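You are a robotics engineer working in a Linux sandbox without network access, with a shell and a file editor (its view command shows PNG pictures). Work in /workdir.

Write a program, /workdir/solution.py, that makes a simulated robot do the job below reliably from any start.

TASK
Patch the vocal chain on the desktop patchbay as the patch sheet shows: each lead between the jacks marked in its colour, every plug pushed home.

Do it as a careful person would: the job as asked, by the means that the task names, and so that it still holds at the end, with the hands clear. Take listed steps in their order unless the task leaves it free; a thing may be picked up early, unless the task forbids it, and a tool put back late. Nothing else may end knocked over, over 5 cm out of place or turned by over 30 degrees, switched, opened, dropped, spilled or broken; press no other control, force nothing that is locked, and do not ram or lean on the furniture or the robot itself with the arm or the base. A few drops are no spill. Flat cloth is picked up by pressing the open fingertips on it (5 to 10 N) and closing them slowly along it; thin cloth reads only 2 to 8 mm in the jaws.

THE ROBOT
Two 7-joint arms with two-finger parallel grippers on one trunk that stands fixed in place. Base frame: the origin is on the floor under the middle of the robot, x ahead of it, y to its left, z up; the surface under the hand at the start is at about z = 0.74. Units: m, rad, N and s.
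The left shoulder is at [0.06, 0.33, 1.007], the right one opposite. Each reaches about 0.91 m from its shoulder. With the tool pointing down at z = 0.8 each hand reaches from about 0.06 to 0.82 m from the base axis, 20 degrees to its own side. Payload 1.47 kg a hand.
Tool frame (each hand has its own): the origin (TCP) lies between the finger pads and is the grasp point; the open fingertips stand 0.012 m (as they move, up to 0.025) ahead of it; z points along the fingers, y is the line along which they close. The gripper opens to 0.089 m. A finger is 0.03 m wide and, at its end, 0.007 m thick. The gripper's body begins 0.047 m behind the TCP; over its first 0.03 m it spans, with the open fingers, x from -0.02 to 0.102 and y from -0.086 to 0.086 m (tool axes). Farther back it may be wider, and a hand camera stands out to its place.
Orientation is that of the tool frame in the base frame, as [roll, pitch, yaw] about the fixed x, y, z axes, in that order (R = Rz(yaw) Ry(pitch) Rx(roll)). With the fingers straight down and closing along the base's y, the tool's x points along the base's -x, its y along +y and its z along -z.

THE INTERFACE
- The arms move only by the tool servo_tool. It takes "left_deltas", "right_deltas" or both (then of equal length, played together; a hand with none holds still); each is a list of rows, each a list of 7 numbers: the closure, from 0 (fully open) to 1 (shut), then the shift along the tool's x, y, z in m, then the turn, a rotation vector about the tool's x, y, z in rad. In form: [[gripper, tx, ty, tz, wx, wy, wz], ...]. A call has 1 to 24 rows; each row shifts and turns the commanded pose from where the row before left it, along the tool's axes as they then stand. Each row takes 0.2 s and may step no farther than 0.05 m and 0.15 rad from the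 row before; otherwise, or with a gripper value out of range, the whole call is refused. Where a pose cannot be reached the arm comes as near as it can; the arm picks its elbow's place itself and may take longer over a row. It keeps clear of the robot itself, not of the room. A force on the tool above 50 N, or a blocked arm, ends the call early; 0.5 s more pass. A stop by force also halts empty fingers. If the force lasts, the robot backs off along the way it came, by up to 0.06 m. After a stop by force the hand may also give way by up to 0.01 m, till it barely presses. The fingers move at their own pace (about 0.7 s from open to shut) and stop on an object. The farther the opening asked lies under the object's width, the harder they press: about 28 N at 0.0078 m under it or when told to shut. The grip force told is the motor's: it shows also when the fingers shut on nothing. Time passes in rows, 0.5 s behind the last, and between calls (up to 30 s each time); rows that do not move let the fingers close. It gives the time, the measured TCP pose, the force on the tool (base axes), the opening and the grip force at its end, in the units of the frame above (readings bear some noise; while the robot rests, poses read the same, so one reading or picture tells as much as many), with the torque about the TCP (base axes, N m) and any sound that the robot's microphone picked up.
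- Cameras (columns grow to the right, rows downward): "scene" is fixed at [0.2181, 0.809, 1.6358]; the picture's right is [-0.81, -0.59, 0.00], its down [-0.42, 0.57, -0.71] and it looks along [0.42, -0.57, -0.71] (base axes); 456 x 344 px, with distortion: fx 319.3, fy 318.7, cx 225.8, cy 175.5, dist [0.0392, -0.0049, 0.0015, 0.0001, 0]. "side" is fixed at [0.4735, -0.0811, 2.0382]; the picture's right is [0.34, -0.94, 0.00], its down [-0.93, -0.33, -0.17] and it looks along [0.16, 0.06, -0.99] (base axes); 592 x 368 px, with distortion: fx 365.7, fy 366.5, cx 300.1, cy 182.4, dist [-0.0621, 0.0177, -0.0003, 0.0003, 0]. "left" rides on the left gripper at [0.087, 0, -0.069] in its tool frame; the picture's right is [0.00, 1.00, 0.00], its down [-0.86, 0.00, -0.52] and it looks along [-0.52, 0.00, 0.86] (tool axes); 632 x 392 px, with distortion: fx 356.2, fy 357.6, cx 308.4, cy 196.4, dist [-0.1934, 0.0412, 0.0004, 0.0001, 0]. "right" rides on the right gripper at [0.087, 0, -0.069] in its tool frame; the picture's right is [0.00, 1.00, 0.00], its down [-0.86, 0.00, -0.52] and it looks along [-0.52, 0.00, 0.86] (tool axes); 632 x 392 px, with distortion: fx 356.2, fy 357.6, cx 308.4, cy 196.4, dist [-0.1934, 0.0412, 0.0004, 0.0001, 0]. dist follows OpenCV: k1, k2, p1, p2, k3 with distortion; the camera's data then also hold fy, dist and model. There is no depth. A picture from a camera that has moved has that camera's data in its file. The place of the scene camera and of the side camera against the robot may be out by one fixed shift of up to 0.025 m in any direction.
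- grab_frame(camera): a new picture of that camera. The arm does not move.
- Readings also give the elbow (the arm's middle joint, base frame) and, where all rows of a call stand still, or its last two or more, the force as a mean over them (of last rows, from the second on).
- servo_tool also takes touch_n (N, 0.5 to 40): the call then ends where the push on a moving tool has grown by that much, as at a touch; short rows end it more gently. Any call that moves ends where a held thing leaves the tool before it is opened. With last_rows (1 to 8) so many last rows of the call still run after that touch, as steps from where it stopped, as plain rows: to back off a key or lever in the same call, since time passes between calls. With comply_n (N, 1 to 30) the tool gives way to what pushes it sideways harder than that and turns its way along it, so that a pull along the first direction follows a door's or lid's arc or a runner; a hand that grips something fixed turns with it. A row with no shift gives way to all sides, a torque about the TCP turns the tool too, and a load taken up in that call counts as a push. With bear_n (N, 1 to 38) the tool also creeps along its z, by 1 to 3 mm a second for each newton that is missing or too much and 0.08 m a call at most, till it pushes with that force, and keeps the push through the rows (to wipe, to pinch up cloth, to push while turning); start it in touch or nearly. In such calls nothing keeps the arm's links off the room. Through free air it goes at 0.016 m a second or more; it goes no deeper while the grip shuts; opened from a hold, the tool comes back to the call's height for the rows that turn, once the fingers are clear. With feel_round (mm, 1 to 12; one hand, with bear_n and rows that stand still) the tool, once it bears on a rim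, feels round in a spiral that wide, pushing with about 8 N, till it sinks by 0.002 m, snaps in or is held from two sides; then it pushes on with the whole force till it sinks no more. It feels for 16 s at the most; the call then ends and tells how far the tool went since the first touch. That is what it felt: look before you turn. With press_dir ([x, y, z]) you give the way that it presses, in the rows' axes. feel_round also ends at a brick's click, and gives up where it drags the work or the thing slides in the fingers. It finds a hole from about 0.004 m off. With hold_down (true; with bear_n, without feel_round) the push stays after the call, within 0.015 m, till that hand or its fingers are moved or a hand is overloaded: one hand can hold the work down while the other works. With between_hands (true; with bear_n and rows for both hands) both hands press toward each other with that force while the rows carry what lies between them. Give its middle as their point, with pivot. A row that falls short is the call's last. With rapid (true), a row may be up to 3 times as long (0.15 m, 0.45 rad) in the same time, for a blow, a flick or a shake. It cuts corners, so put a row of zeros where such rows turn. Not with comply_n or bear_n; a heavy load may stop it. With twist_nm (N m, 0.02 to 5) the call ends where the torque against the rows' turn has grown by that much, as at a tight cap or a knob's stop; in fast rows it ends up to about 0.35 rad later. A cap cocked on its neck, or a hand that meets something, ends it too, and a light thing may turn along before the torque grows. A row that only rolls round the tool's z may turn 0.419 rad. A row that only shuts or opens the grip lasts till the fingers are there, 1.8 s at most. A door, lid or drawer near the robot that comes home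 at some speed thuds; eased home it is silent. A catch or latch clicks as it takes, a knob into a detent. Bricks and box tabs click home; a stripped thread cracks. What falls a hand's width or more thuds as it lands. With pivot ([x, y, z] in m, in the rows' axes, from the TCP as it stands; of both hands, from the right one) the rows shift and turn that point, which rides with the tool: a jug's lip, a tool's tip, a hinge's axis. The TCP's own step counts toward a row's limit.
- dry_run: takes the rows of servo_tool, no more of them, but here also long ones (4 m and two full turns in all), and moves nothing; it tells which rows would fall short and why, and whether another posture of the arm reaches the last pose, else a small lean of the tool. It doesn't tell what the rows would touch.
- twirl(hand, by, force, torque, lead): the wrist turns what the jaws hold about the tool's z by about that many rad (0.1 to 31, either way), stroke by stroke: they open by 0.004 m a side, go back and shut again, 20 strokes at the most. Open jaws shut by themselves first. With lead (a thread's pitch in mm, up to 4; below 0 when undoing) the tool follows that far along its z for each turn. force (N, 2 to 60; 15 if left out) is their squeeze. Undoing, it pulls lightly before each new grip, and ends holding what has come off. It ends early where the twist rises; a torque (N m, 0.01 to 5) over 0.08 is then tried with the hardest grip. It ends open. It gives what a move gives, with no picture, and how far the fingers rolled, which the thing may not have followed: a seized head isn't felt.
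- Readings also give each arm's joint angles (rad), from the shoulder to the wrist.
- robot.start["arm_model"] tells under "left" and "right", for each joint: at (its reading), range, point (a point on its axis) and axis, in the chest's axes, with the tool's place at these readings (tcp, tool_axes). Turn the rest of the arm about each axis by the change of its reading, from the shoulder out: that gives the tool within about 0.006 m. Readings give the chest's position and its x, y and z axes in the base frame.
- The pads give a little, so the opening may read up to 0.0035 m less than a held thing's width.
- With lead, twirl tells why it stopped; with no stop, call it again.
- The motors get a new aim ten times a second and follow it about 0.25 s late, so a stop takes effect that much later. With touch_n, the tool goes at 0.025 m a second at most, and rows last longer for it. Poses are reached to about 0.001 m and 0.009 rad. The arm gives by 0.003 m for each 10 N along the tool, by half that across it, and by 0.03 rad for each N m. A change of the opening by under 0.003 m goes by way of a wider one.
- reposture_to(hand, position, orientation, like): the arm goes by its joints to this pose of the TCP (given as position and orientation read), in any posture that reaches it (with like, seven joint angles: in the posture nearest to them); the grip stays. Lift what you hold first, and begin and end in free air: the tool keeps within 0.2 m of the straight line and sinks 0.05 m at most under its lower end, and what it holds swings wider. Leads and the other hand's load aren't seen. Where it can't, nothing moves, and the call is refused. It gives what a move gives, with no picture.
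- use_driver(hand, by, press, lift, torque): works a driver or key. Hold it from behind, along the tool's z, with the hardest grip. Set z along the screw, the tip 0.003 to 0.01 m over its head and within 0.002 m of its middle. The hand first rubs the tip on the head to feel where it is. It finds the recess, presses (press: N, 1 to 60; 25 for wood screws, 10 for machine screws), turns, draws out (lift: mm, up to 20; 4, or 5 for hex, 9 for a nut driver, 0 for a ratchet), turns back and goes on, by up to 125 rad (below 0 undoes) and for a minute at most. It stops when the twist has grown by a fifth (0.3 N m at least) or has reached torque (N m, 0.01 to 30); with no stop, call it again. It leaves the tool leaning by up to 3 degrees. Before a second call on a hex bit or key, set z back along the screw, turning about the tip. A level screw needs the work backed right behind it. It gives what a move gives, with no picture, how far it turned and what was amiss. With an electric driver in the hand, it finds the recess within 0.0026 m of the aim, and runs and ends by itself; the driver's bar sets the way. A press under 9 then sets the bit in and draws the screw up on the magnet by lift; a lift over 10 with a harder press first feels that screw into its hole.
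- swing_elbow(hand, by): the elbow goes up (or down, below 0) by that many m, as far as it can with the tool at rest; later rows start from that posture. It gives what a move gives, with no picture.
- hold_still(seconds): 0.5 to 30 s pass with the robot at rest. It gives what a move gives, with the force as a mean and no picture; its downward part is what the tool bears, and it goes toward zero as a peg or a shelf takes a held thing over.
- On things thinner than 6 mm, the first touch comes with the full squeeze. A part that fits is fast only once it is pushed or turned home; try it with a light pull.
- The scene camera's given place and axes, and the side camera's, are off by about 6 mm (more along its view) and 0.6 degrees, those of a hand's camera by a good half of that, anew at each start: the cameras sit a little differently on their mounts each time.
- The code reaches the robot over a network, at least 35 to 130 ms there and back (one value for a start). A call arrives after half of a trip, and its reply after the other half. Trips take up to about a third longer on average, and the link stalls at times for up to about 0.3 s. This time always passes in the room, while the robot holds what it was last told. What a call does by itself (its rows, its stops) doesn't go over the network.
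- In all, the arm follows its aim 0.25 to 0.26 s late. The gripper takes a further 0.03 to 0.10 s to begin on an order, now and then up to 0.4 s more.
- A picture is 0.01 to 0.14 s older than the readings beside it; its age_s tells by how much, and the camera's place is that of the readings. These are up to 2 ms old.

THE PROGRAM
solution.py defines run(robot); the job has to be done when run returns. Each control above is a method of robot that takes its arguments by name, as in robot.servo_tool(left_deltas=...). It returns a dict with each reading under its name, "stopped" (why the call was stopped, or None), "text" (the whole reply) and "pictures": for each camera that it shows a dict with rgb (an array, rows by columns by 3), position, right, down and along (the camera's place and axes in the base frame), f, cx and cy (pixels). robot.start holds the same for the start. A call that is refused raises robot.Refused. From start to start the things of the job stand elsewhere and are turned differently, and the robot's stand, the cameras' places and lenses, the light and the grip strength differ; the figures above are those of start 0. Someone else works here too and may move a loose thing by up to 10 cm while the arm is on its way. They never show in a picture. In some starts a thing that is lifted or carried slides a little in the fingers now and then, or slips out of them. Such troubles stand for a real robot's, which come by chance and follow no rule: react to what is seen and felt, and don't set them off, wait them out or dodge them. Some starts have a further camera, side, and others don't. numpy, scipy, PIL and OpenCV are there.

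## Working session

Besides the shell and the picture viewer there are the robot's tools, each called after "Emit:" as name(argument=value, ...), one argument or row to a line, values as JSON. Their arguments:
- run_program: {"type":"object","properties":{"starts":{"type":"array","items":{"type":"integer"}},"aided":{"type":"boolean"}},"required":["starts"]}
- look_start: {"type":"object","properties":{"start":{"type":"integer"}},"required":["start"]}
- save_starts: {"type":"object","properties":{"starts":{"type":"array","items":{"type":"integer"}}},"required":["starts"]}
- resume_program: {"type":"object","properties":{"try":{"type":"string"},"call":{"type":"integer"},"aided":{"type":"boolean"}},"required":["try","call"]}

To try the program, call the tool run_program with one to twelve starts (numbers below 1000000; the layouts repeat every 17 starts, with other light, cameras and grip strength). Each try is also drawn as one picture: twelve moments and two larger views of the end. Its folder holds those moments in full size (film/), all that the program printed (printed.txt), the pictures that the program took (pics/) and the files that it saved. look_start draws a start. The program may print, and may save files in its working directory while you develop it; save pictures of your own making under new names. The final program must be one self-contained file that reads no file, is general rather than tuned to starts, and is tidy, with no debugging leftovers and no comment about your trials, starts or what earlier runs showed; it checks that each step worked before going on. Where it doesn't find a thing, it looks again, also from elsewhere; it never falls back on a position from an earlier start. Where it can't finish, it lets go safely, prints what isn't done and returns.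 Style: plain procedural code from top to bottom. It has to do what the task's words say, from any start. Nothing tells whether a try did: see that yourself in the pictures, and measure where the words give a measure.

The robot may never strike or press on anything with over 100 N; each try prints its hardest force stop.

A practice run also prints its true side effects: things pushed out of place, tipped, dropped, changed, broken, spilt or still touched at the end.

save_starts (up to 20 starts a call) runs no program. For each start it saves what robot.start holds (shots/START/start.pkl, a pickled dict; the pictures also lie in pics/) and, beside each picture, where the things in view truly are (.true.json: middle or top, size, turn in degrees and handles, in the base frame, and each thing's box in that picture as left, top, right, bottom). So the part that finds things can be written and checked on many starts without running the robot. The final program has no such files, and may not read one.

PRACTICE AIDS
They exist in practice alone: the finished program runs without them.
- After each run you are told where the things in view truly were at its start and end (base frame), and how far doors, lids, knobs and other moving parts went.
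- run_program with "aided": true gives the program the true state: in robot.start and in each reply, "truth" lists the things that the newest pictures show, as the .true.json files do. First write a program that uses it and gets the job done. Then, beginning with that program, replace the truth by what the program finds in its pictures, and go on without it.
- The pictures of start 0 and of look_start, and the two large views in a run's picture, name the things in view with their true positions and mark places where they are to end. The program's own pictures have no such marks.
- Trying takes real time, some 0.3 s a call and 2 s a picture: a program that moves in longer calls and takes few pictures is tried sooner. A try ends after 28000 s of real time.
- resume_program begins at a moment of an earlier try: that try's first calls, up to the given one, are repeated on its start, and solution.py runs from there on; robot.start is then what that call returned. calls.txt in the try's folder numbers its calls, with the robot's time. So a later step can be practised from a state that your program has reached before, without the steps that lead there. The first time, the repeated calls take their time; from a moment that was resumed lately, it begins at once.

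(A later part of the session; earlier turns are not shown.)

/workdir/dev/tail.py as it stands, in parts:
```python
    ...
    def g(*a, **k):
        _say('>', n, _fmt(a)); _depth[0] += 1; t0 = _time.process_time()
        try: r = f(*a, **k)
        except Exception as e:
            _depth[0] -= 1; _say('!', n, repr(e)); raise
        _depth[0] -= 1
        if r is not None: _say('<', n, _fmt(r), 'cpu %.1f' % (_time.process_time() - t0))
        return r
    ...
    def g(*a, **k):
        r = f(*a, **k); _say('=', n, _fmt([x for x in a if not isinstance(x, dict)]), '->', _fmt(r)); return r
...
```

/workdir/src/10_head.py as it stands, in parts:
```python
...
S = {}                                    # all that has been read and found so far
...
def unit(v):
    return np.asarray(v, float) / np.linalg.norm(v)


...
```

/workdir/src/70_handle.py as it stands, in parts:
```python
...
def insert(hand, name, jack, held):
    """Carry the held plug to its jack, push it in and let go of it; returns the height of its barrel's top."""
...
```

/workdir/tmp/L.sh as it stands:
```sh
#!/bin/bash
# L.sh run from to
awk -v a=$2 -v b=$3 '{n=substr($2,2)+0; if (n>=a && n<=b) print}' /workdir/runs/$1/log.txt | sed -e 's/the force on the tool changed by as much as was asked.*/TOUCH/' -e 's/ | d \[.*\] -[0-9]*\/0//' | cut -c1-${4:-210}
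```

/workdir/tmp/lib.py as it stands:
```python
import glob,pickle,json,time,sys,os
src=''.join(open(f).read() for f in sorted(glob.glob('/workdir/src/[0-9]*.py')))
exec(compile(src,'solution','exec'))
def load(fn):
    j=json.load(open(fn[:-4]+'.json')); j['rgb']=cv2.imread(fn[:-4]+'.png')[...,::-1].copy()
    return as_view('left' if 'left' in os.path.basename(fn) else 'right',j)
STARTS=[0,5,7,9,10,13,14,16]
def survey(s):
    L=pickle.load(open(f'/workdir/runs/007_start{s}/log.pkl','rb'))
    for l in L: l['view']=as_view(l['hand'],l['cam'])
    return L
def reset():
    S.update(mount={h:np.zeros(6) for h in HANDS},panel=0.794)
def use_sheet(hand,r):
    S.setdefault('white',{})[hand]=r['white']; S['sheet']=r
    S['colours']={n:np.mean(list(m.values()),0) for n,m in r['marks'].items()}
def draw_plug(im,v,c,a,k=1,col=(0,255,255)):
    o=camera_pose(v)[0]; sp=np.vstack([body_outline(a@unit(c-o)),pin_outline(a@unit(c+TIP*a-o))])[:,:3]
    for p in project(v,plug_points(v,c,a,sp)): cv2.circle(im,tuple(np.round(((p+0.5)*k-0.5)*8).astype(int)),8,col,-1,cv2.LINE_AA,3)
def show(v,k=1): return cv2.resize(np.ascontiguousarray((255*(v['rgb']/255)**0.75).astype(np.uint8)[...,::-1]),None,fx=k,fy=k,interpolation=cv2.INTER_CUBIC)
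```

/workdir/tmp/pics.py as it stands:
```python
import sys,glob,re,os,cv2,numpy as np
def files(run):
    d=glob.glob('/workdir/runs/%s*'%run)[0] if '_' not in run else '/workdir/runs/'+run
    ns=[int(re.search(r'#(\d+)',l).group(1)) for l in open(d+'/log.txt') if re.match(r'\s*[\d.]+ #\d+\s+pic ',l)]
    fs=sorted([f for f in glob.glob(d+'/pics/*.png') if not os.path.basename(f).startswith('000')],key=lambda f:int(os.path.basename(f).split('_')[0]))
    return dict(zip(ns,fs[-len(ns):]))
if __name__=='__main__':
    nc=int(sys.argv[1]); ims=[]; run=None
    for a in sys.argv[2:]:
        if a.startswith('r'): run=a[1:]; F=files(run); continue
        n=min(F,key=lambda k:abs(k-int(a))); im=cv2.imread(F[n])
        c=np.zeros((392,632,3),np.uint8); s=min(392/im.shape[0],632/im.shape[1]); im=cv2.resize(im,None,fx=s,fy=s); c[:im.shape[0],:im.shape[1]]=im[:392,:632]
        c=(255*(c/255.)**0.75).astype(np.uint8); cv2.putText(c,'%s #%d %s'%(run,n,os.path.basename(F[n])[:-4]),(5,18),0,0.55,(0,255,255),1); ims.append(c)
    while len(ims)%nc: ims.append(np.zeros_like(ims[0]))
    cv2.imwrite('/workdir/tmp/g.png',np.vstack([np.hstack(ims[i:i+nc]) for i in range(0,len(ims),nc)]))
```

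```bash
cd /workdir; cat > tmp/ana.py <<'EOF'
import re,sys,glob,numpy as np
def vec(s): return np.array([float(x) for x in s.split()])
for d in sorted(glob.glob('/workdir/runs/%s*'%sys.argv[1])):
    L=open(d+'/log.txt').read().split('\n'); tr=None; out=[]
    for l in L:
        m=re.search(r'intool \[(.*?)\]',l)
        if ' pic ' in l: tr=vec(m.group(1)) if m else None
        m=re.search(r'#(\d+).*plug_between_fingers \((\w+)\) -> (.*)',l)
        if m:
            v=re.findall(r'\[(.*?)\]',m.group(3))
            if not v: out.append('#%s None'%m.group(1)); continue
            c,a=vec(v[0]),vec(v[1]); e=(c+0.01*a-tr)*1000 if tr is not None else [9,9,9]; tip=(c+0.046*a)*1000
            out.append('#%s err(%.1f %.1f %.1f) tip(%.1f %.1f %.1f) a%.0f'%(m.group(1),*e,*tip,np.degrees(np.arctan2(a[0],a[2]))))
        if '> take' in l: out=[]
        if "'bear_n': 10" in l: out.append('FEEL')
        if '< insert' in l or '! insert' in l: print(d[-7:],' | '.join(out[-5:] if 'FEEL' in out else out[-3:]))
EOF
python tmp/ana.py 013
```

```text
_start0 #96 err(-0.5 0.5 0.1) tip(12.7 -0.0 63.7) a26 | #98 err(-0.9 0.4 1.5) tip(13.4 0.2 63.7) a29 | #100 err(-0.5 0.2 0.3) tip(13.6 0.2 63.3) a28
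_start0 #195 err(0.5 -0.8 0.3) tip(15.2 0.2 62.6) a30 | #197 None | #199 err(0.4 0.1 0.5) tip(16.1 0.2 61.6) a31
_start0 #255 err(0.7 -0.6 0.2) tip(11.5 -0.4 63.2) a26 | #257 None | #259 None
_start0 #298 err(-0.1 0.5 -0.8) tip(9.3 -0.5 63.2) a21 | #300 None | #302 None
_start0 #358 err(0.1 0.0 -0.4) tip(12.2 -0.4 64.0) a25 | #360 err(0.5 0.4 -0.5) tip(13.2 -0.0 63.2) a26 | #362 err(2.7 1.0 -1.6) tip(17.8 0.1 60.1) a32
_start0 #402 err(1.1 -0.9 0.1) tip(7.4 0.5 63.5) a16 | #404 err(0.9 0.1 0.2) tip(7.3 0.7 63.8) a17 | #406 err(1.0 0.5 -0.5) tip(7.5 0.2 63.3) a16
_start0 #479 err(0.9 -0.7 0.8) tip(11.3 -0.5 64.1) a26 | #481 err(3.4 -0.1 -2.4) tip(17.1 -0.9 59.5) a31 | #483 err(0.7 0.2 0.4) tip(11.4 -0.7 63.8) a26 | #487 err(-10.4 0.7 13.8) tip(-29.4 0.5 77.2) a-23 | FEEL
_start0 #524 err(-0.4 0.5 -0.1) tip(11.6 0.0 65.7) a22 | #526 None | #528 None
start14 #95 err(0.2 0.0 -0.8) tip(12.1 -0.5 63.8) a26 | #97 err(-0.3 0.1 0.1) tip(14.1 -0.1 63.0) a31 | #99 err(0.1 0.7 0.5) tip(13.0 -0.3 63.5) a29
start14 #214 err(0.8 0.5 0.5) tip(11.4 0.6 63.7) a25 | #216 err(0.4 0.0 -0.1) tip(13.8 0.4 61.8) a28 | #218 err(0.2 0.4 1.3) tip(11.1 0.2 63.7) a26
start14 #260 err(0.6 -0.3 0.6) tip(13.8 0.8 62.7) a29 | #262 err(0.7 0.2 -0.2) tip(15.7 0.5 60.6) a31 | #264 err(0.9 0.5 -0.9) tip(15.0 0.6 61.0) a30
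start14 #321 err(0.3 0.4 -0.3) tip(12.1 -0.5 64.1) a24 | #323 err(0.8 0.4 0.0) tip(12.6 0.1 63.9) a26 | #325 err(0.4 0.0 -0.2) tip(12.2 -0.1 64.1) a25
start14 #458 err(-0.2 0.9 0.1) tip(14.5 -1.5 64.5) a29 | #460 err(1.7 -0.1 -1.8) tip(16.8 -1.1 62.3) a32 | #462 err(1.2 0.5 -0.9) tip(14.8 -1.0 63.8) a29
start14 #522 err(0.8 0.3 0.5) tip(13.2 0.4 63.9) a26 | #524 err(1.0 0.7 0.3) tip(13.8 0.0 62.8) a26 | #526 err(0.4 0.0 0.7) tip(13.7 -0.1 63.4) a27 | #531 err(3.5 0.6 -2.1) tip(21.9 0.6 57.5) a36 | FEEL
start14 #611 err(0.1 0.8 -0.6) tip(10.2 -0.5 63.7) a21 | #613 err(1.0 0.2 -0.3) tip(10.8 -0.1 63.6) a22 | #615 err(1.0 -0.2 -0.7) tip(10.1 -0.3 63.7) a21 | #618 None | FEEL
_start3 #95 err(0.4 -0.2 -0.2) tip(13.0 -0.6 64.7) a26 | #97 err(-0.3 -0.6 0.5) tip(16.0 -0.2 63.0) a33 | #99 err(0.1 -1.0 0.7) tip(12.8 -0.9 65.2) a28
_start3 #177 err(0.4 -0.4 0.1) tip(15.2 1.2 65.4) a29 | #179 err(0.5 0.5 -0.5) tip(16.7 0.9 64.2) a32 | #181 err(-0.0 0.2 0.6) tip(15.3 0.8 65.7) a31
_start3 #235 err(0.4 -0.6 -0.4) tip(12.8 0.2 63.5) a25 | #237 None | #239 err(0.1 -0.2 1.1) tip(13.2 -0.1 63.9) a27
_start3 #323 err(-0.0 -0.5 -0.5) tip(10.8 0.1 65.5) a21 | #325 None | #327 err(-0.0 -0.8 -0.2) tip(7.7 0.3 66.6) a17
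_start3 #379 err(-0.6 -0.0 -0.5) tip(12.4 0.2 65.3) a25 | #381 err(1.3 -0.0 -0.8) tip(14.7 0.5 63.6) a28 | #383 err(-0.4 0.4 0.1) tip(13.0 0.1 64.7) a26
_start3 #423 err(0.4 -0.1 0.1) tip(10.7 0.6 65.1) a18 | #425 err(-0.5 -0.1 1.0) tip(10.3 0.4 66.0) a19 | #427 err(8.0 -0.4 -10.3) tip(3.4 0.2 57.0) a-5 | #431 err(1.7 0.1 -2.1) tip(4.2 -0.1 65.0) a7 | FEEL
_start3 #486 err(-0.5 -0.2 0.4) tip(11.2 0.1 64.8) a25 | #488 err(0.8 0.0 -0.4) tip(12.4 -0.3 63.6) a27 | #490 err(1.0 -0.4 -0.1) tip(12.4 -0.3 63.7) a27
_start3 #571 err(-0.6 0.1 -0.4) tip(12.8 -0.9 66.1) a24 | #573 err(0.3 -0.1 0.4) tip(13.0 -0.6 65.7) a25 | #575 err(0.4 -0.8 -0.1) tip(13.3 -0.5 65.7) a26
_start9 #94 err(0.3 0.1 -0.5) tip(12.9 0.3 66.8) a25 | #96 err(-0.1 -0.2 0.8) tip(16.8 0.1 65.1) a33 | #98 err(2.6 -0.6 -1.3) tip(19.7 0.5 62.4) a34
_start9 #177 err(0.9 0.0 0.8) tip(12.0 0.7 63.7) a25 | #179 err(1.1 0.0 0.5) tip(12.1 0.6 63.4) a26 | #181 err(0.3 0.4 0.7) tip(12.4 0.5 63.3) a27
_start9 #234 err(0.6 0.3 0.4) tip(10.7 0.4 65.5) a21 | #236 err(0.3 -0.2 0.8) tip(13.5 0.2 64.5) a26 | #238 err(-1.3 -0.2 1.6) tip(15.5 0.3 63.1) a29 | #243 err(-2.2 -0.2 2.9) tip(15.4 -0.1 62.8) a31 | FEEL
_start9 #272 err(0.5 0.2 0.5) tip(15.2 0.2 65.0) a29 | #274 err(0.3 -0.0 0.7) tip(16.4 0.1 64.0) a32 | #276 err(-0.2 0.4 0.8) tip(26.4 0.0 49.4) a53 | #281 err(-4.1 0.2 3.6) tip(12.6 0.3 61.2) a31 | FEEL
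_start9 #381 err(0.3 0.0 -0.7) tip(14.4 -0.1 64.1) a26 | #383 err(1.9 -0.4 -2.2) tip(21.2 0.5 59.2) a35 | #385 err(2.2 -0.6 -1.6) tip(21.0 0.5 59.6) a35 | #390 err(1.7 -0.8 -0.4) tip(19.6 0.2 60.8) a33 | FEEL
_start9 #438 err(0.2 0.3 0.3) tip(14.3 0.5 65.5) a29 | #440 err(1.9 -0.3 0.0) tip(15.4 0.4 64.1) a30 | #442 err(3.9 0.2 -2.9) tip(20.9 0.4 59.7) a37
_start9 #516 err(0.5 0.2 0.2) tip(10.7 0.8 64.0) a25 | #518 err(1.8 -0.5 -0.9) tip(14.3 0.5 61.5) a30 | #520 err(0.4 -0.1 0.4) tip(10.2 0.2 64.2) a26
_start9 #604 err(-0.1 0.3 -0.3) tip(14.6 -0.9 64.2) a28 | #606 err(1.5 0.0 -1.3) tip(18.8 -0.5 60.6) a35 | #608 err(1.9 -0.2 -0.7) tip(16.0 -0.3 62.5) a30
```

```bash
cd /workdir; tmp/L.sh 013_start9 113 117;  tmp/L.sh 013_start9 195 199; tmp/L.sh 013_start9 368 404 | grep -v "servo . 1  "
```

```text
 167.1 #113    pic right p [0.583 -0.18 0.8] -96/1 | p [0.483 -0.252 0.747] -86/90
 167.1 #113  > patch (purple, (output, 4))
 167.1 #113    > search_plugs (purple)
 168.0 #114      . servo r 1  [0.4281 -0.1425 0.9698] [166 -25] F [-0.1, 0.6, 0.3] w 0.0248 q [-0.2 -0.5 0.8 2.5 0.1 0.7 -2.4]  
 170.0 #115      . servo r 7  [0.3501 -0.1564 1.012] [160 10] F [0.1, 1.1, 0.2] w 0.0888 q [-0.1 -0.4 0.5 2.3 0.3 1.4 -2.5]  
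 171.1 #117      pic right p [0.583 -0.18 0.8] -96/1 | p [0.483 -0.252 0.747] -86/90
 171.1 #117      = bay_in_place () -> True
 171.1 #117      = loose_plugs (purple) -> (([0.4919 -0.2511 0.751], [-0.9626 0.0281 0.2695]))
 171.1 #117    < search_plugs (([0.4919 -0.2511 0.751], [-0.9626 0.0281 0.2695])) cpu 0.3
 171.1 #117    > plan_take (purple, [0.4919 -0.2511 0.751], [-0.9626 0.0281 0.2695])
 171.1 #117  ! patch RuntimeError('no hand can get at the purple plug')
 171.1 #117  > let_go ()
 171.1 #117  > find_bay ()
 294.0 #195      . servo l 4 {'touch_n': 28} [0.598 -0.0911 0.8493] [-184 -11] F [-7.3, 8.7, 33.5] w 0.0099 q [0.3 0.9 0.7 1.3 -0.7 1 -2.2]  
 294.0 #196      pic left g [0.471 -0.012 0.752] -110/75 | g [0.606 -0.091 0.8] -105/1
 296.5 #197      . servo l 1  [0.5977 -0.0904 0.8502] [-184 -10] F [0.7, 0.7, 1.3] w 0.0251 q [0.3 0.9 0.7 1.3 -0.7 1 -2.2]  
 296.5 #197    < press_home -0.0005025 cpu 0.0
 299.3 #198    . servo l 11  [0.4471 -0.0771 0.936] [-184 -23] F [0.0, -0.2, -0.2] w 0.0251 q [0.2 0.2 0.8 2 -0.7 0.8 -1.9]  
 299.3 #198  ! patch RuntimeError('the left hand fell short of its aim')
 299.3 #198  > let_go ()
 300.2 #199    . servo l 1  [0.4465 -0.0781 0.9704] [-184 -23] F [-0.3, -0.2, -0.8] w 0.0251 q [0.1 0.2 0.8 2 -0.6 0.8 -1.9]  
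 300.2 #199  > find_bay ()
 560.5 #368        . servo l 2  [0.4204 0.5497 1.079] [-30 0] F [0.6, 0.4, 0.4] w 0.0885 q [-0.5 -0.2 -0 1.9 -0 1.4 -1.1]  
 563.7 #369        . repos r 0  [0.4095 0.2371 0.9706] [90 -0] F [-0.5, 0.1, 0.1] w 0.0351 q [1 0.8 0 0.9 -0 1.4 -0.5]  
 565.9 #370        . servo r 4  [0.407 0.2399 0.8697] [90 -0] F [0.4, -0.2, -1.2] w 0.0245 q [1 0.8 0 1.2 -0 1.2 -0.5]  
 565.9 #371        pic right y [0.41 0.249 0.747] -179/87 | y [0.325 -0.12 0.747] -29/90
 565.9 #371        = loose_plugs (yellow) -> (([0.4099 0.2379 0.7501], [-0.0174 0.9768 0.2136]))
 567.0 #372        . servo r 2  [0.4094 0.2373 0.82] [91 0] F [-1.0, 0.1, 0.8] w 0.0245 q [1 0.8 0 1.2 -0 1.1 -0.6]  
 567.0 #373        pic right y [0.41 0.249 0.747] -179/87 | y [0.325 -0.12 0.747] -29/90
 567.0 #373        = loose_plugs (yellow) -> (([0.41 0.2377 0.7486], [-0.0167 0.9926 0.1202]))
 568.4 #374        . servo r 2  [0.41 0.237 0.7854] [91 -0] F [-0.1, 0.2, -0.4] w 0.0245 q [1 0.9 0 1.3 -0 1 -0.6]  
 572.1 #377        . servo r 8 {'touch_n': 4} [0.411 0.2382 0.7676] [91 0] F [0.2, 0.1, 0.4] w 0.0245 q [1 0.9 0 1.3 -0 1 -0.6]  
 572.1 #377      < straddle ([0.41 0.2377 0.7486], [-0.0167 0.9926 0.1202]) cpu 0.2
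 576.5 #379      . servo r 10  [0.4105 0.2218 0.7656] [91 60] F [-1.1, -0.1, 0.7] w 0.0167 q [-0.1 1.3 1.1 2 0 -0.2 -1.4]  
 577.5 #381      pic right y [0.41 0.248 0.747] -179/88 | y [0.325 -0.12 0.747] -29/90 intool [-0.0017 -0 0.0325]
 577.5 #381      = plug_between_fingers (yellow) -> ([-0.0058 0.0001 0.0228], [0.4382 -0.0053 0.8988])
 577.5 #381    < take ([-0.0058 0.0001 0.0228], [0.4382 -0.0053 0.8988]) cpu 0.4
 577.5 #381    > insert (right, yellow, (input, 2), ([-0.0058 0.0001 0.0228], [0.4382 -0.0053 0.8988]))
 577.5 #381      = jack_yaw (right, (input, 2), ([-0.0058 0.0001 0.0228], [0.4382 -0.0053 0.8988])) -> -3.394
 582.3 #382      . servo r 20  [0.5332 0.022 0.9175] [165 -26] F [0.7, 0.6, -0.1] w 0.0137 q [0.2 0.4 0.6 1.9 -0.8 0.9 -1.6]  
 582.3 #383      pic right y [0.548 0.018 0.889] -96/9 | y [0.461 -0.052 0.748] -43/82 intool [-0.0013 0.0006 0.0319]
 582.3 #383      = bay_in_place () -> True
 582.3 #383      = plug_between_fingers (yellow) -> ([-0.0051 0.0001 0.0215], [0.5725 0.0082 0.8199])
 584.8 #384      . servo r 8  [0.6111 0.0022 0.8715] [166 -26] F [-0.2, 0.1, -0.6] w 0.0137 q [0.2 0.6 0.5 1.7 -0.9 0.8 -1.7]  
 584.8 #385      pic right y [0.626 -0.001 0.843] -96/9 | y [0.464 -0.049 0.748] -43/81 intool [-0.0016 0.0008 0.0315]
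 584.8 #385      = bay_in_place () -> True
 584.8 #385      = plug_between_fingers (yellow) -> ([-0.0051 0.0001 0.0217], [0.5679 0.0095 0.823])
 590.4 #389      . servo r 14 {'touch_n': 5} [0.6124 0.0016 0.8571] [165 -27] F [0.0, 0.3, 0.2] w 0.0137 q [0.2 0.6 0.5 1.7 -0.9 0.8 -1.6] stopped in row 11 (right hand): TOUCH
 590.4 #390      pic right y [0.628 -0.002 0.83] -96/8 | y [0.463 -0.049 0.752] -34/75 intool [-0.0019 0.0008 0.0312]
 590.4 #390      = plug_between_fingers (yellow) -> ([-0.0057 0 0.0224], [0.5498 0.0044 0.8352])
 607.8 #391      . servo r 3 {'bear_n': 10} [0.6071 0.0016 0.8515] [164 -27] F [1.4, -5.1, 9.1] w 0.0139 q [0.2 0.6 0.5 1.7 -0.9 0.8 -1.6]  chest axes: [[1.0, 0.0, 0.0001], [0.0, 1.0, 0.0001], [-0.0001, -0.0001
 611.0 #392      . servo r 13 {'touch_n': 25} [0.6032 0.0064 0.8257] [166 -25] F [-1.3, -0.2, 8.3] w 0.0135 q [0.2 0.6 0.5 1.7 -1 0.7 -1.6]  
 612.4 #394      pic right y [0.612 0.009 0.801] -79/90 | y [0.471 -0.036 0.752] -99/75 intool [0.0034 0.005 0.0256]
 612.4 #394    < insert 0.03002 cpu 0.7
 612.4 #394    > press_home (right, (input, 2), 0.03002)
 614.5 #395      . servo r 6  [0.6193 -0.0014 0.8504] [166 -10] F [0.0, 0.1, 0.4] w 0.0247 q [0.1 0.7 0.6 1.5 -0.6 1 -2]  
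 622.2 #400      . servo r 17 {'touch_n': 28} [0.6188 -0.0001 0.8396] [166 -10] F [-0.8, -0.8, 0.1] w 0.0078 q [0.1 0.7 0.6 1.5 -0.6 1 -2]  
 622.2 #401      pic right y [0.612 0.01 0.801] -79/90 | y [0.471 -0.036 0.752] -100/75 intool [0.0157 0.0088 0.0363]
 623.3 #402    < press_home -0.0102 cpu 0.0
 626.1 #403    . servo r 11  [0.4725 0.0353 0.9494] [166 -25] F [0.4, 0.1, -0.4] w 0.0247 q [0.2 0.2 0.7 2 -0.7 0.9 -1.6]  
 626.1 #404    pic right y [0.612 0.01 0.801] -79/90 | y [0.471 -0.036 0.752] -100/75
 626.1 #404  > patch (yellow, (output, 3))
 626.1 #404    > search_plugs (yellow)
```

```bash
cd /workdir; cat > tmp/ana.py <<'EOF'
import re,sys,glob,numpy as np
def vec(s): return np.array([float(x) for x in s.split()])
for d in sorted(glob.glob('/workdir/runs/%s*'%sys.argv[1])):
    L=open(d+'/log.txt').read().split('\n'); tr=None; out=[]; ins=False
    for l in L:
        if ' pic ' in l:
            m=re.search(r'intool \[(.*?)\]',l); tr=vec(m.group(1)) if m else None
            if tr is not None:
                ps=[(vec(a),int(t)) for a,t in re.findall(r'[a-ce-z] \[(.*?)\] -?\d+/(\d+)',l)]
                p=min(ps,key=lambda p:np.linalg.norm(p[0]-tcp))
                out.append('#%s (%.0f %.0f %.0f) t%d'%(re.search(r'#(\d+)',l).group(1),*tr*1000,p[1]))
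        m=re.search(r'\. \w+ [lr] \d+ (\{.*\})? ?\[(.*?)\]',l)
        if m: tcp=vec(m.group(2))
        m=re.search(r'plug_between_fingers \((\w+)\) -> (.*)',l)
        if m and out:
            v=re.findall(r'\[(.*?)\]',m.group(2))
            out[-1]+=' None' if not v else ' a%.0f'%np.degrees(np.arctan2(*vec(v[1])[[0,2]]))
        if '> insert' in l: out=out[-1:]
        if "'bear_n': 10" in l: out.append('FEEL')
        if '< insert' in l or '! insert' in l: print(d[-7:],' | '.join(out))
EOF
python tmp/ana.py 013; grep -h "gripper_force" runs/013_start*/calls.txt | head -2; python tmp/pics.py 3 r013_start0 197 257 259 300 481 487 r013_start9 96 98 383 385 390 442
```

```text
_start0 #96 (-2 -0 31) t87 a26 | #98 (-3 -0 31) t1 a29 | #100 (-3 0 31) t2 a28 | #107 (-2 -1 30) t1
_start0 #195 (-3 1 31) t90 a30 | #197 (-2 0 31) t1 None | #199 (-3 -0 30) t1 a31 | #206 (-3 0 31) t1
_start0 #255 (-5 0 31) t87 a26 | #257 (-5 -0 30) t2 None | #259 (-4 0 30) t2 None | #265 (-5 -0 30) t1
_start0 #298 (-3 -0 30) t82 a21 | #300 (-4 -0 29) t1 None | #302 (-4 -0 29) t1 None | #307 (-4 -1 29) t1
_start0 #358 (-3 0 32) t87 a25 | #360 (-3 -0 32) t1 a26 | #362 (-4 -1 31) t2 a32 | #367 (-3 -0 30) t0
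_start0 #402 (-4 1 29) t78 a16 | #404 (-4 -0 29) t2 a17 | #406 (-4 -1 29) t2 a16 | #413 (-3 -0 28) t0
_start0 #479 (-5 0 31) t87 a26 | #481 (-5 -0 31) t2 a31 | #483 (-5 -0 31) t2 a26 | #487 (-5 -0 30) t2 a-23 | FEEL | #491 (-6 -0 31) t1
_start0 #524 (-2 -0 32) t83 a22 | #526 (-2 0 32) t1 None | #528 (-2 -0 32) t1 None | #535 (-2 -0 32) t0
start14 #95 (-4 0 32) t87 a26 | #97 (-4 0 32) t2 a31 | #99 (-4 -1 31) t2 a29 | #104 (-4 0 32) t1
start14 #214 (-5 -0 31) t86 a25 | #216 (-4 0 30) t1 a28 | #218 (-5 0 30) t1 a26 | #224 (-3 1 30) t1
start14 #260 (-4 1 30) t89 a29 | #262 (-4 0 30) t2 a31 | #264 (-4 -0 31) t2 a30 | #270 (-4 0 30) t1
start14 #321 (-3 -0 32) t85 a24 | #323 (-4 -0 32) t2 a26 | #325 (-4 0 32) t2 a25 | #331 (-3 -0 32) t1
start14 #458 (-3 -1 33) t90 a29 | #460 (-4 0 34) t2 a32 | #462 (-4 -1 33) t2 a29 | #469 (-1 -1 32) t1
start14 #522 (-3 -0 31) t87 a26 | #524 (-3 -0 30) t2 a26 | #526 (-3 0 30) t2 a27 | #531 (-3 -0 31) t2 a36 | FEEL | #535 (-2 0 31) t1
start14 #611 (-3 -1 31) t82 a21 | #613 (-4 0 31) t2 a22 | #615 (-4 0 31) t1 a21 | #618 (-3 0 31) t2 None | FEEL | #622 (-3 -0 30) t1
_start3 #95 (-3 0 32) t86 a26 | #97 (-3 0 32) t2 a33 | #99 (-4 0 33) t1 a28 | #105 (-4 1 30) t1
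_start3 #177 (-3 1 34) t90 a29 | #179 (-3 -0 34) t2 a32 | #181 (-3 0 34) t2 a31 | #188 (-3 0 34) t1
_start3 #235 (-3 0 31) t86 a25 | #237 (-3 0 31) t2 None | #239 (-3 -0 31) t2 a27 | #244 (-3 -0 31) t1
_start3 #323 (-2 1 32) t82 a21 | #325 (-2 1 32) t2 None | #327 (-3 1 32) t2 a17 | #332 (-2 -1 31) t1
_start3 #379 (-2 0 33) t86 a25 | #381 (-3 0 32) t2 a28 | #383 (-2 -0 32) t2 a26 | #390 (-3 1 32) t1
_start3 #423 (-1 0 31) t79 a18 | #425 (-1 -0 31) t2 a19 | #427 (-1 0 32) t2 a-5 | #431 (-2 -0 31) t2 a7 | FEEL | #435 (-1 1 31) t1
_start3 #486 (-4 0 32) t87 a25 | #488 (-5 -0 32) t2 a27 | #490 (-5 0 32) t2 a27 | #495 (-5 -0 31) t0
_start3 #571 (-2 -0 34) t85 a24 | #573 (-2 -0 33) t2 a25 | #575 (-3 1 33) t1 a26 | #582 (-2 -0 32) t1
_start9 #94 (-3 -0 35) t86 a25 | #96 (-3 0 34) t2 a33 | #98 (-3 1 34) t2 a34 | #105 (-3 0 34) t1
_start9 #177 (-4 0 30) t87 a25 | #179 (-5 0 31) t2 a26 | #181 (-4 -0 30) t1 a27 | #188 (-4 0 30) t1
_start9 #234 (-3 -0 32) t82 a21 | #236 (-3 0 32) t5 a26 | #238 (-1 1 30) t15 a29 | #243 (-1 0 29) t20 a31 | FEEL
_start9 #272 (-3 -0 33) t90 a29 | #274 (-3 0 33) t2 a32 | #276 (-2 -0 27) t17 a53 | #281 (-2 -0 27) t17 a31 | FEEL | #285 (19 -7 38) t51
_start9 #381 (-2 -0 32) t88 a26 | #383 (-1 1 32) t9 a35 | #385 (-2 1 32) t9 a35 | #390 (-2 1 31) t8 a33 | FEEL | #394 (3 5 26) t90
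_start9 #438 (-3 -0 34) t90 a29 | #440 (-5 0 33) t2 a30 | #442 (-4 -0 34) t2 a37 | #449 (-4 1 33) t1
_start9 #516 (-5 0 31) t87 a25 | #518 (-6 0 31) t2 a30 | #520 (-6 0 31) t1 a26 | #526 (-6 1 31) t1
_start9 #604 (-2 -1 33) t90 a28 | #606 (-3 -0 32) t2 a35 | #608 (-4 0 32) t1 a30 | #615 (-3 -0 32) t1
```

View /workdir/tmp/g.png

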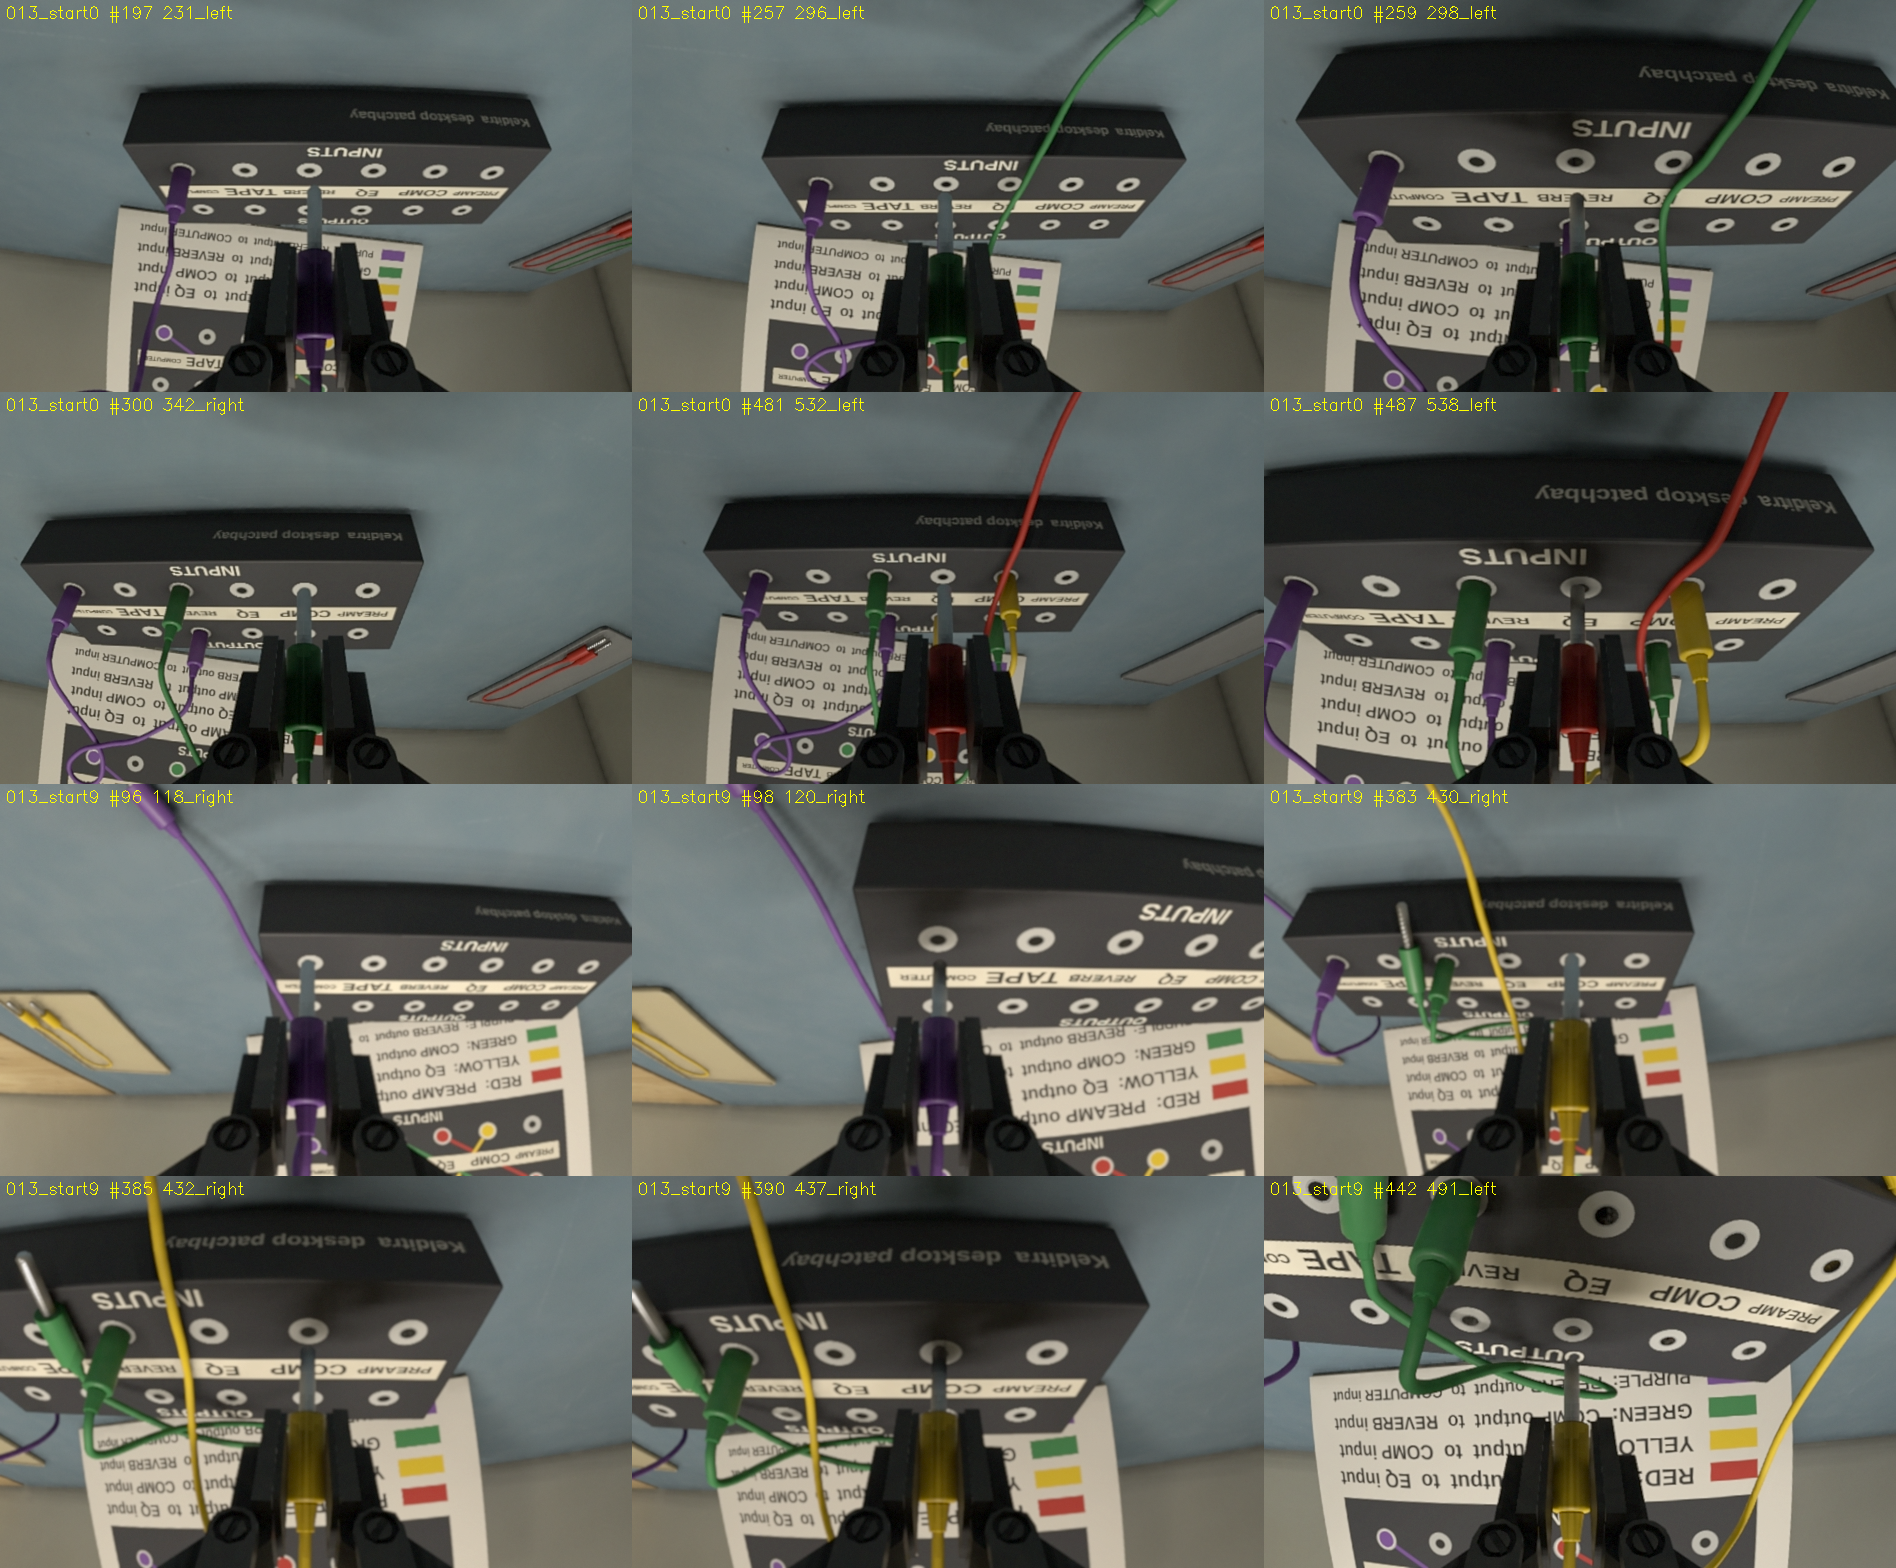

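```bash
cd /workdir; cat > tmp/hov.py <<'EOF'
exec(open('/workdir/tmp/lib.py').read())
import re
sys.path.insert(0,'/workdir/tmp'); from pics import files
def vec(s): return np.array([float(x) for x in s.split()])
def use_run(run,n=None):
    st=pickle.load(open(f'/workdir/runs/{run}/state.pkl','rb')); S.clear(); S.update(st)
    if n: S.update(S['dev state'][max(k for k in S['dev state'] if k<=n)])
def carries(run):
    F=files(run); out=[]; cur=None
    for l in open(f'/workdir/runs/{run}/log.txt'):
        n=int(re.search(r'#(\d+)',l).group(1)) if '#' in l else 0
        m=re.search(r'> insert \((\w+), (\w+), \((\w+), (\d)\), \(\[(.*?)\], \[(.*?)\]',l)
        if m: cur=dict(run=run,hand=m.group(1),name=m.group(2),jack=(m.group(3),int(m.group(4))),held=(vec(m.group(5)),unit(vec(m.group(6)))),take=n,pics=[]); out.append(cur)
        elif cur and ' pic ' in l: cur['pics'].append(n)
        elif '< insert' in l or '! insert' in l: cur=None
    for c in out: c['F']=F
    return out
RUNS=['013_start0','013_start14','013_start3','013_start9']
if __name__=='__main__':
    tiles=[]
    for run in RUNS[:1]+RUNS[3:]:
        use_run(run)
        for c in carries(run)[::2]:
            for n in [c['take']]+c['pics'][:2]:
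                v=load(c['F'][n]); o,R=v['tool']; im=show(v,3); im=(255*(im/255)**0.7).astype(np.uint8)
                draw_plug(im,v,o+R@c['held'][0],R@c['held'][1],3)
                tiles.append(im[3*155:3*392,3*285:3*335])
    cv2.imwrite('/workdir/tmp/g.png',np.vstack([np.hstack(tiles[:12]),np.hstack(tiles[12:24])]))
EOF
python tmp/hov.py
```

```text
(no output)
```

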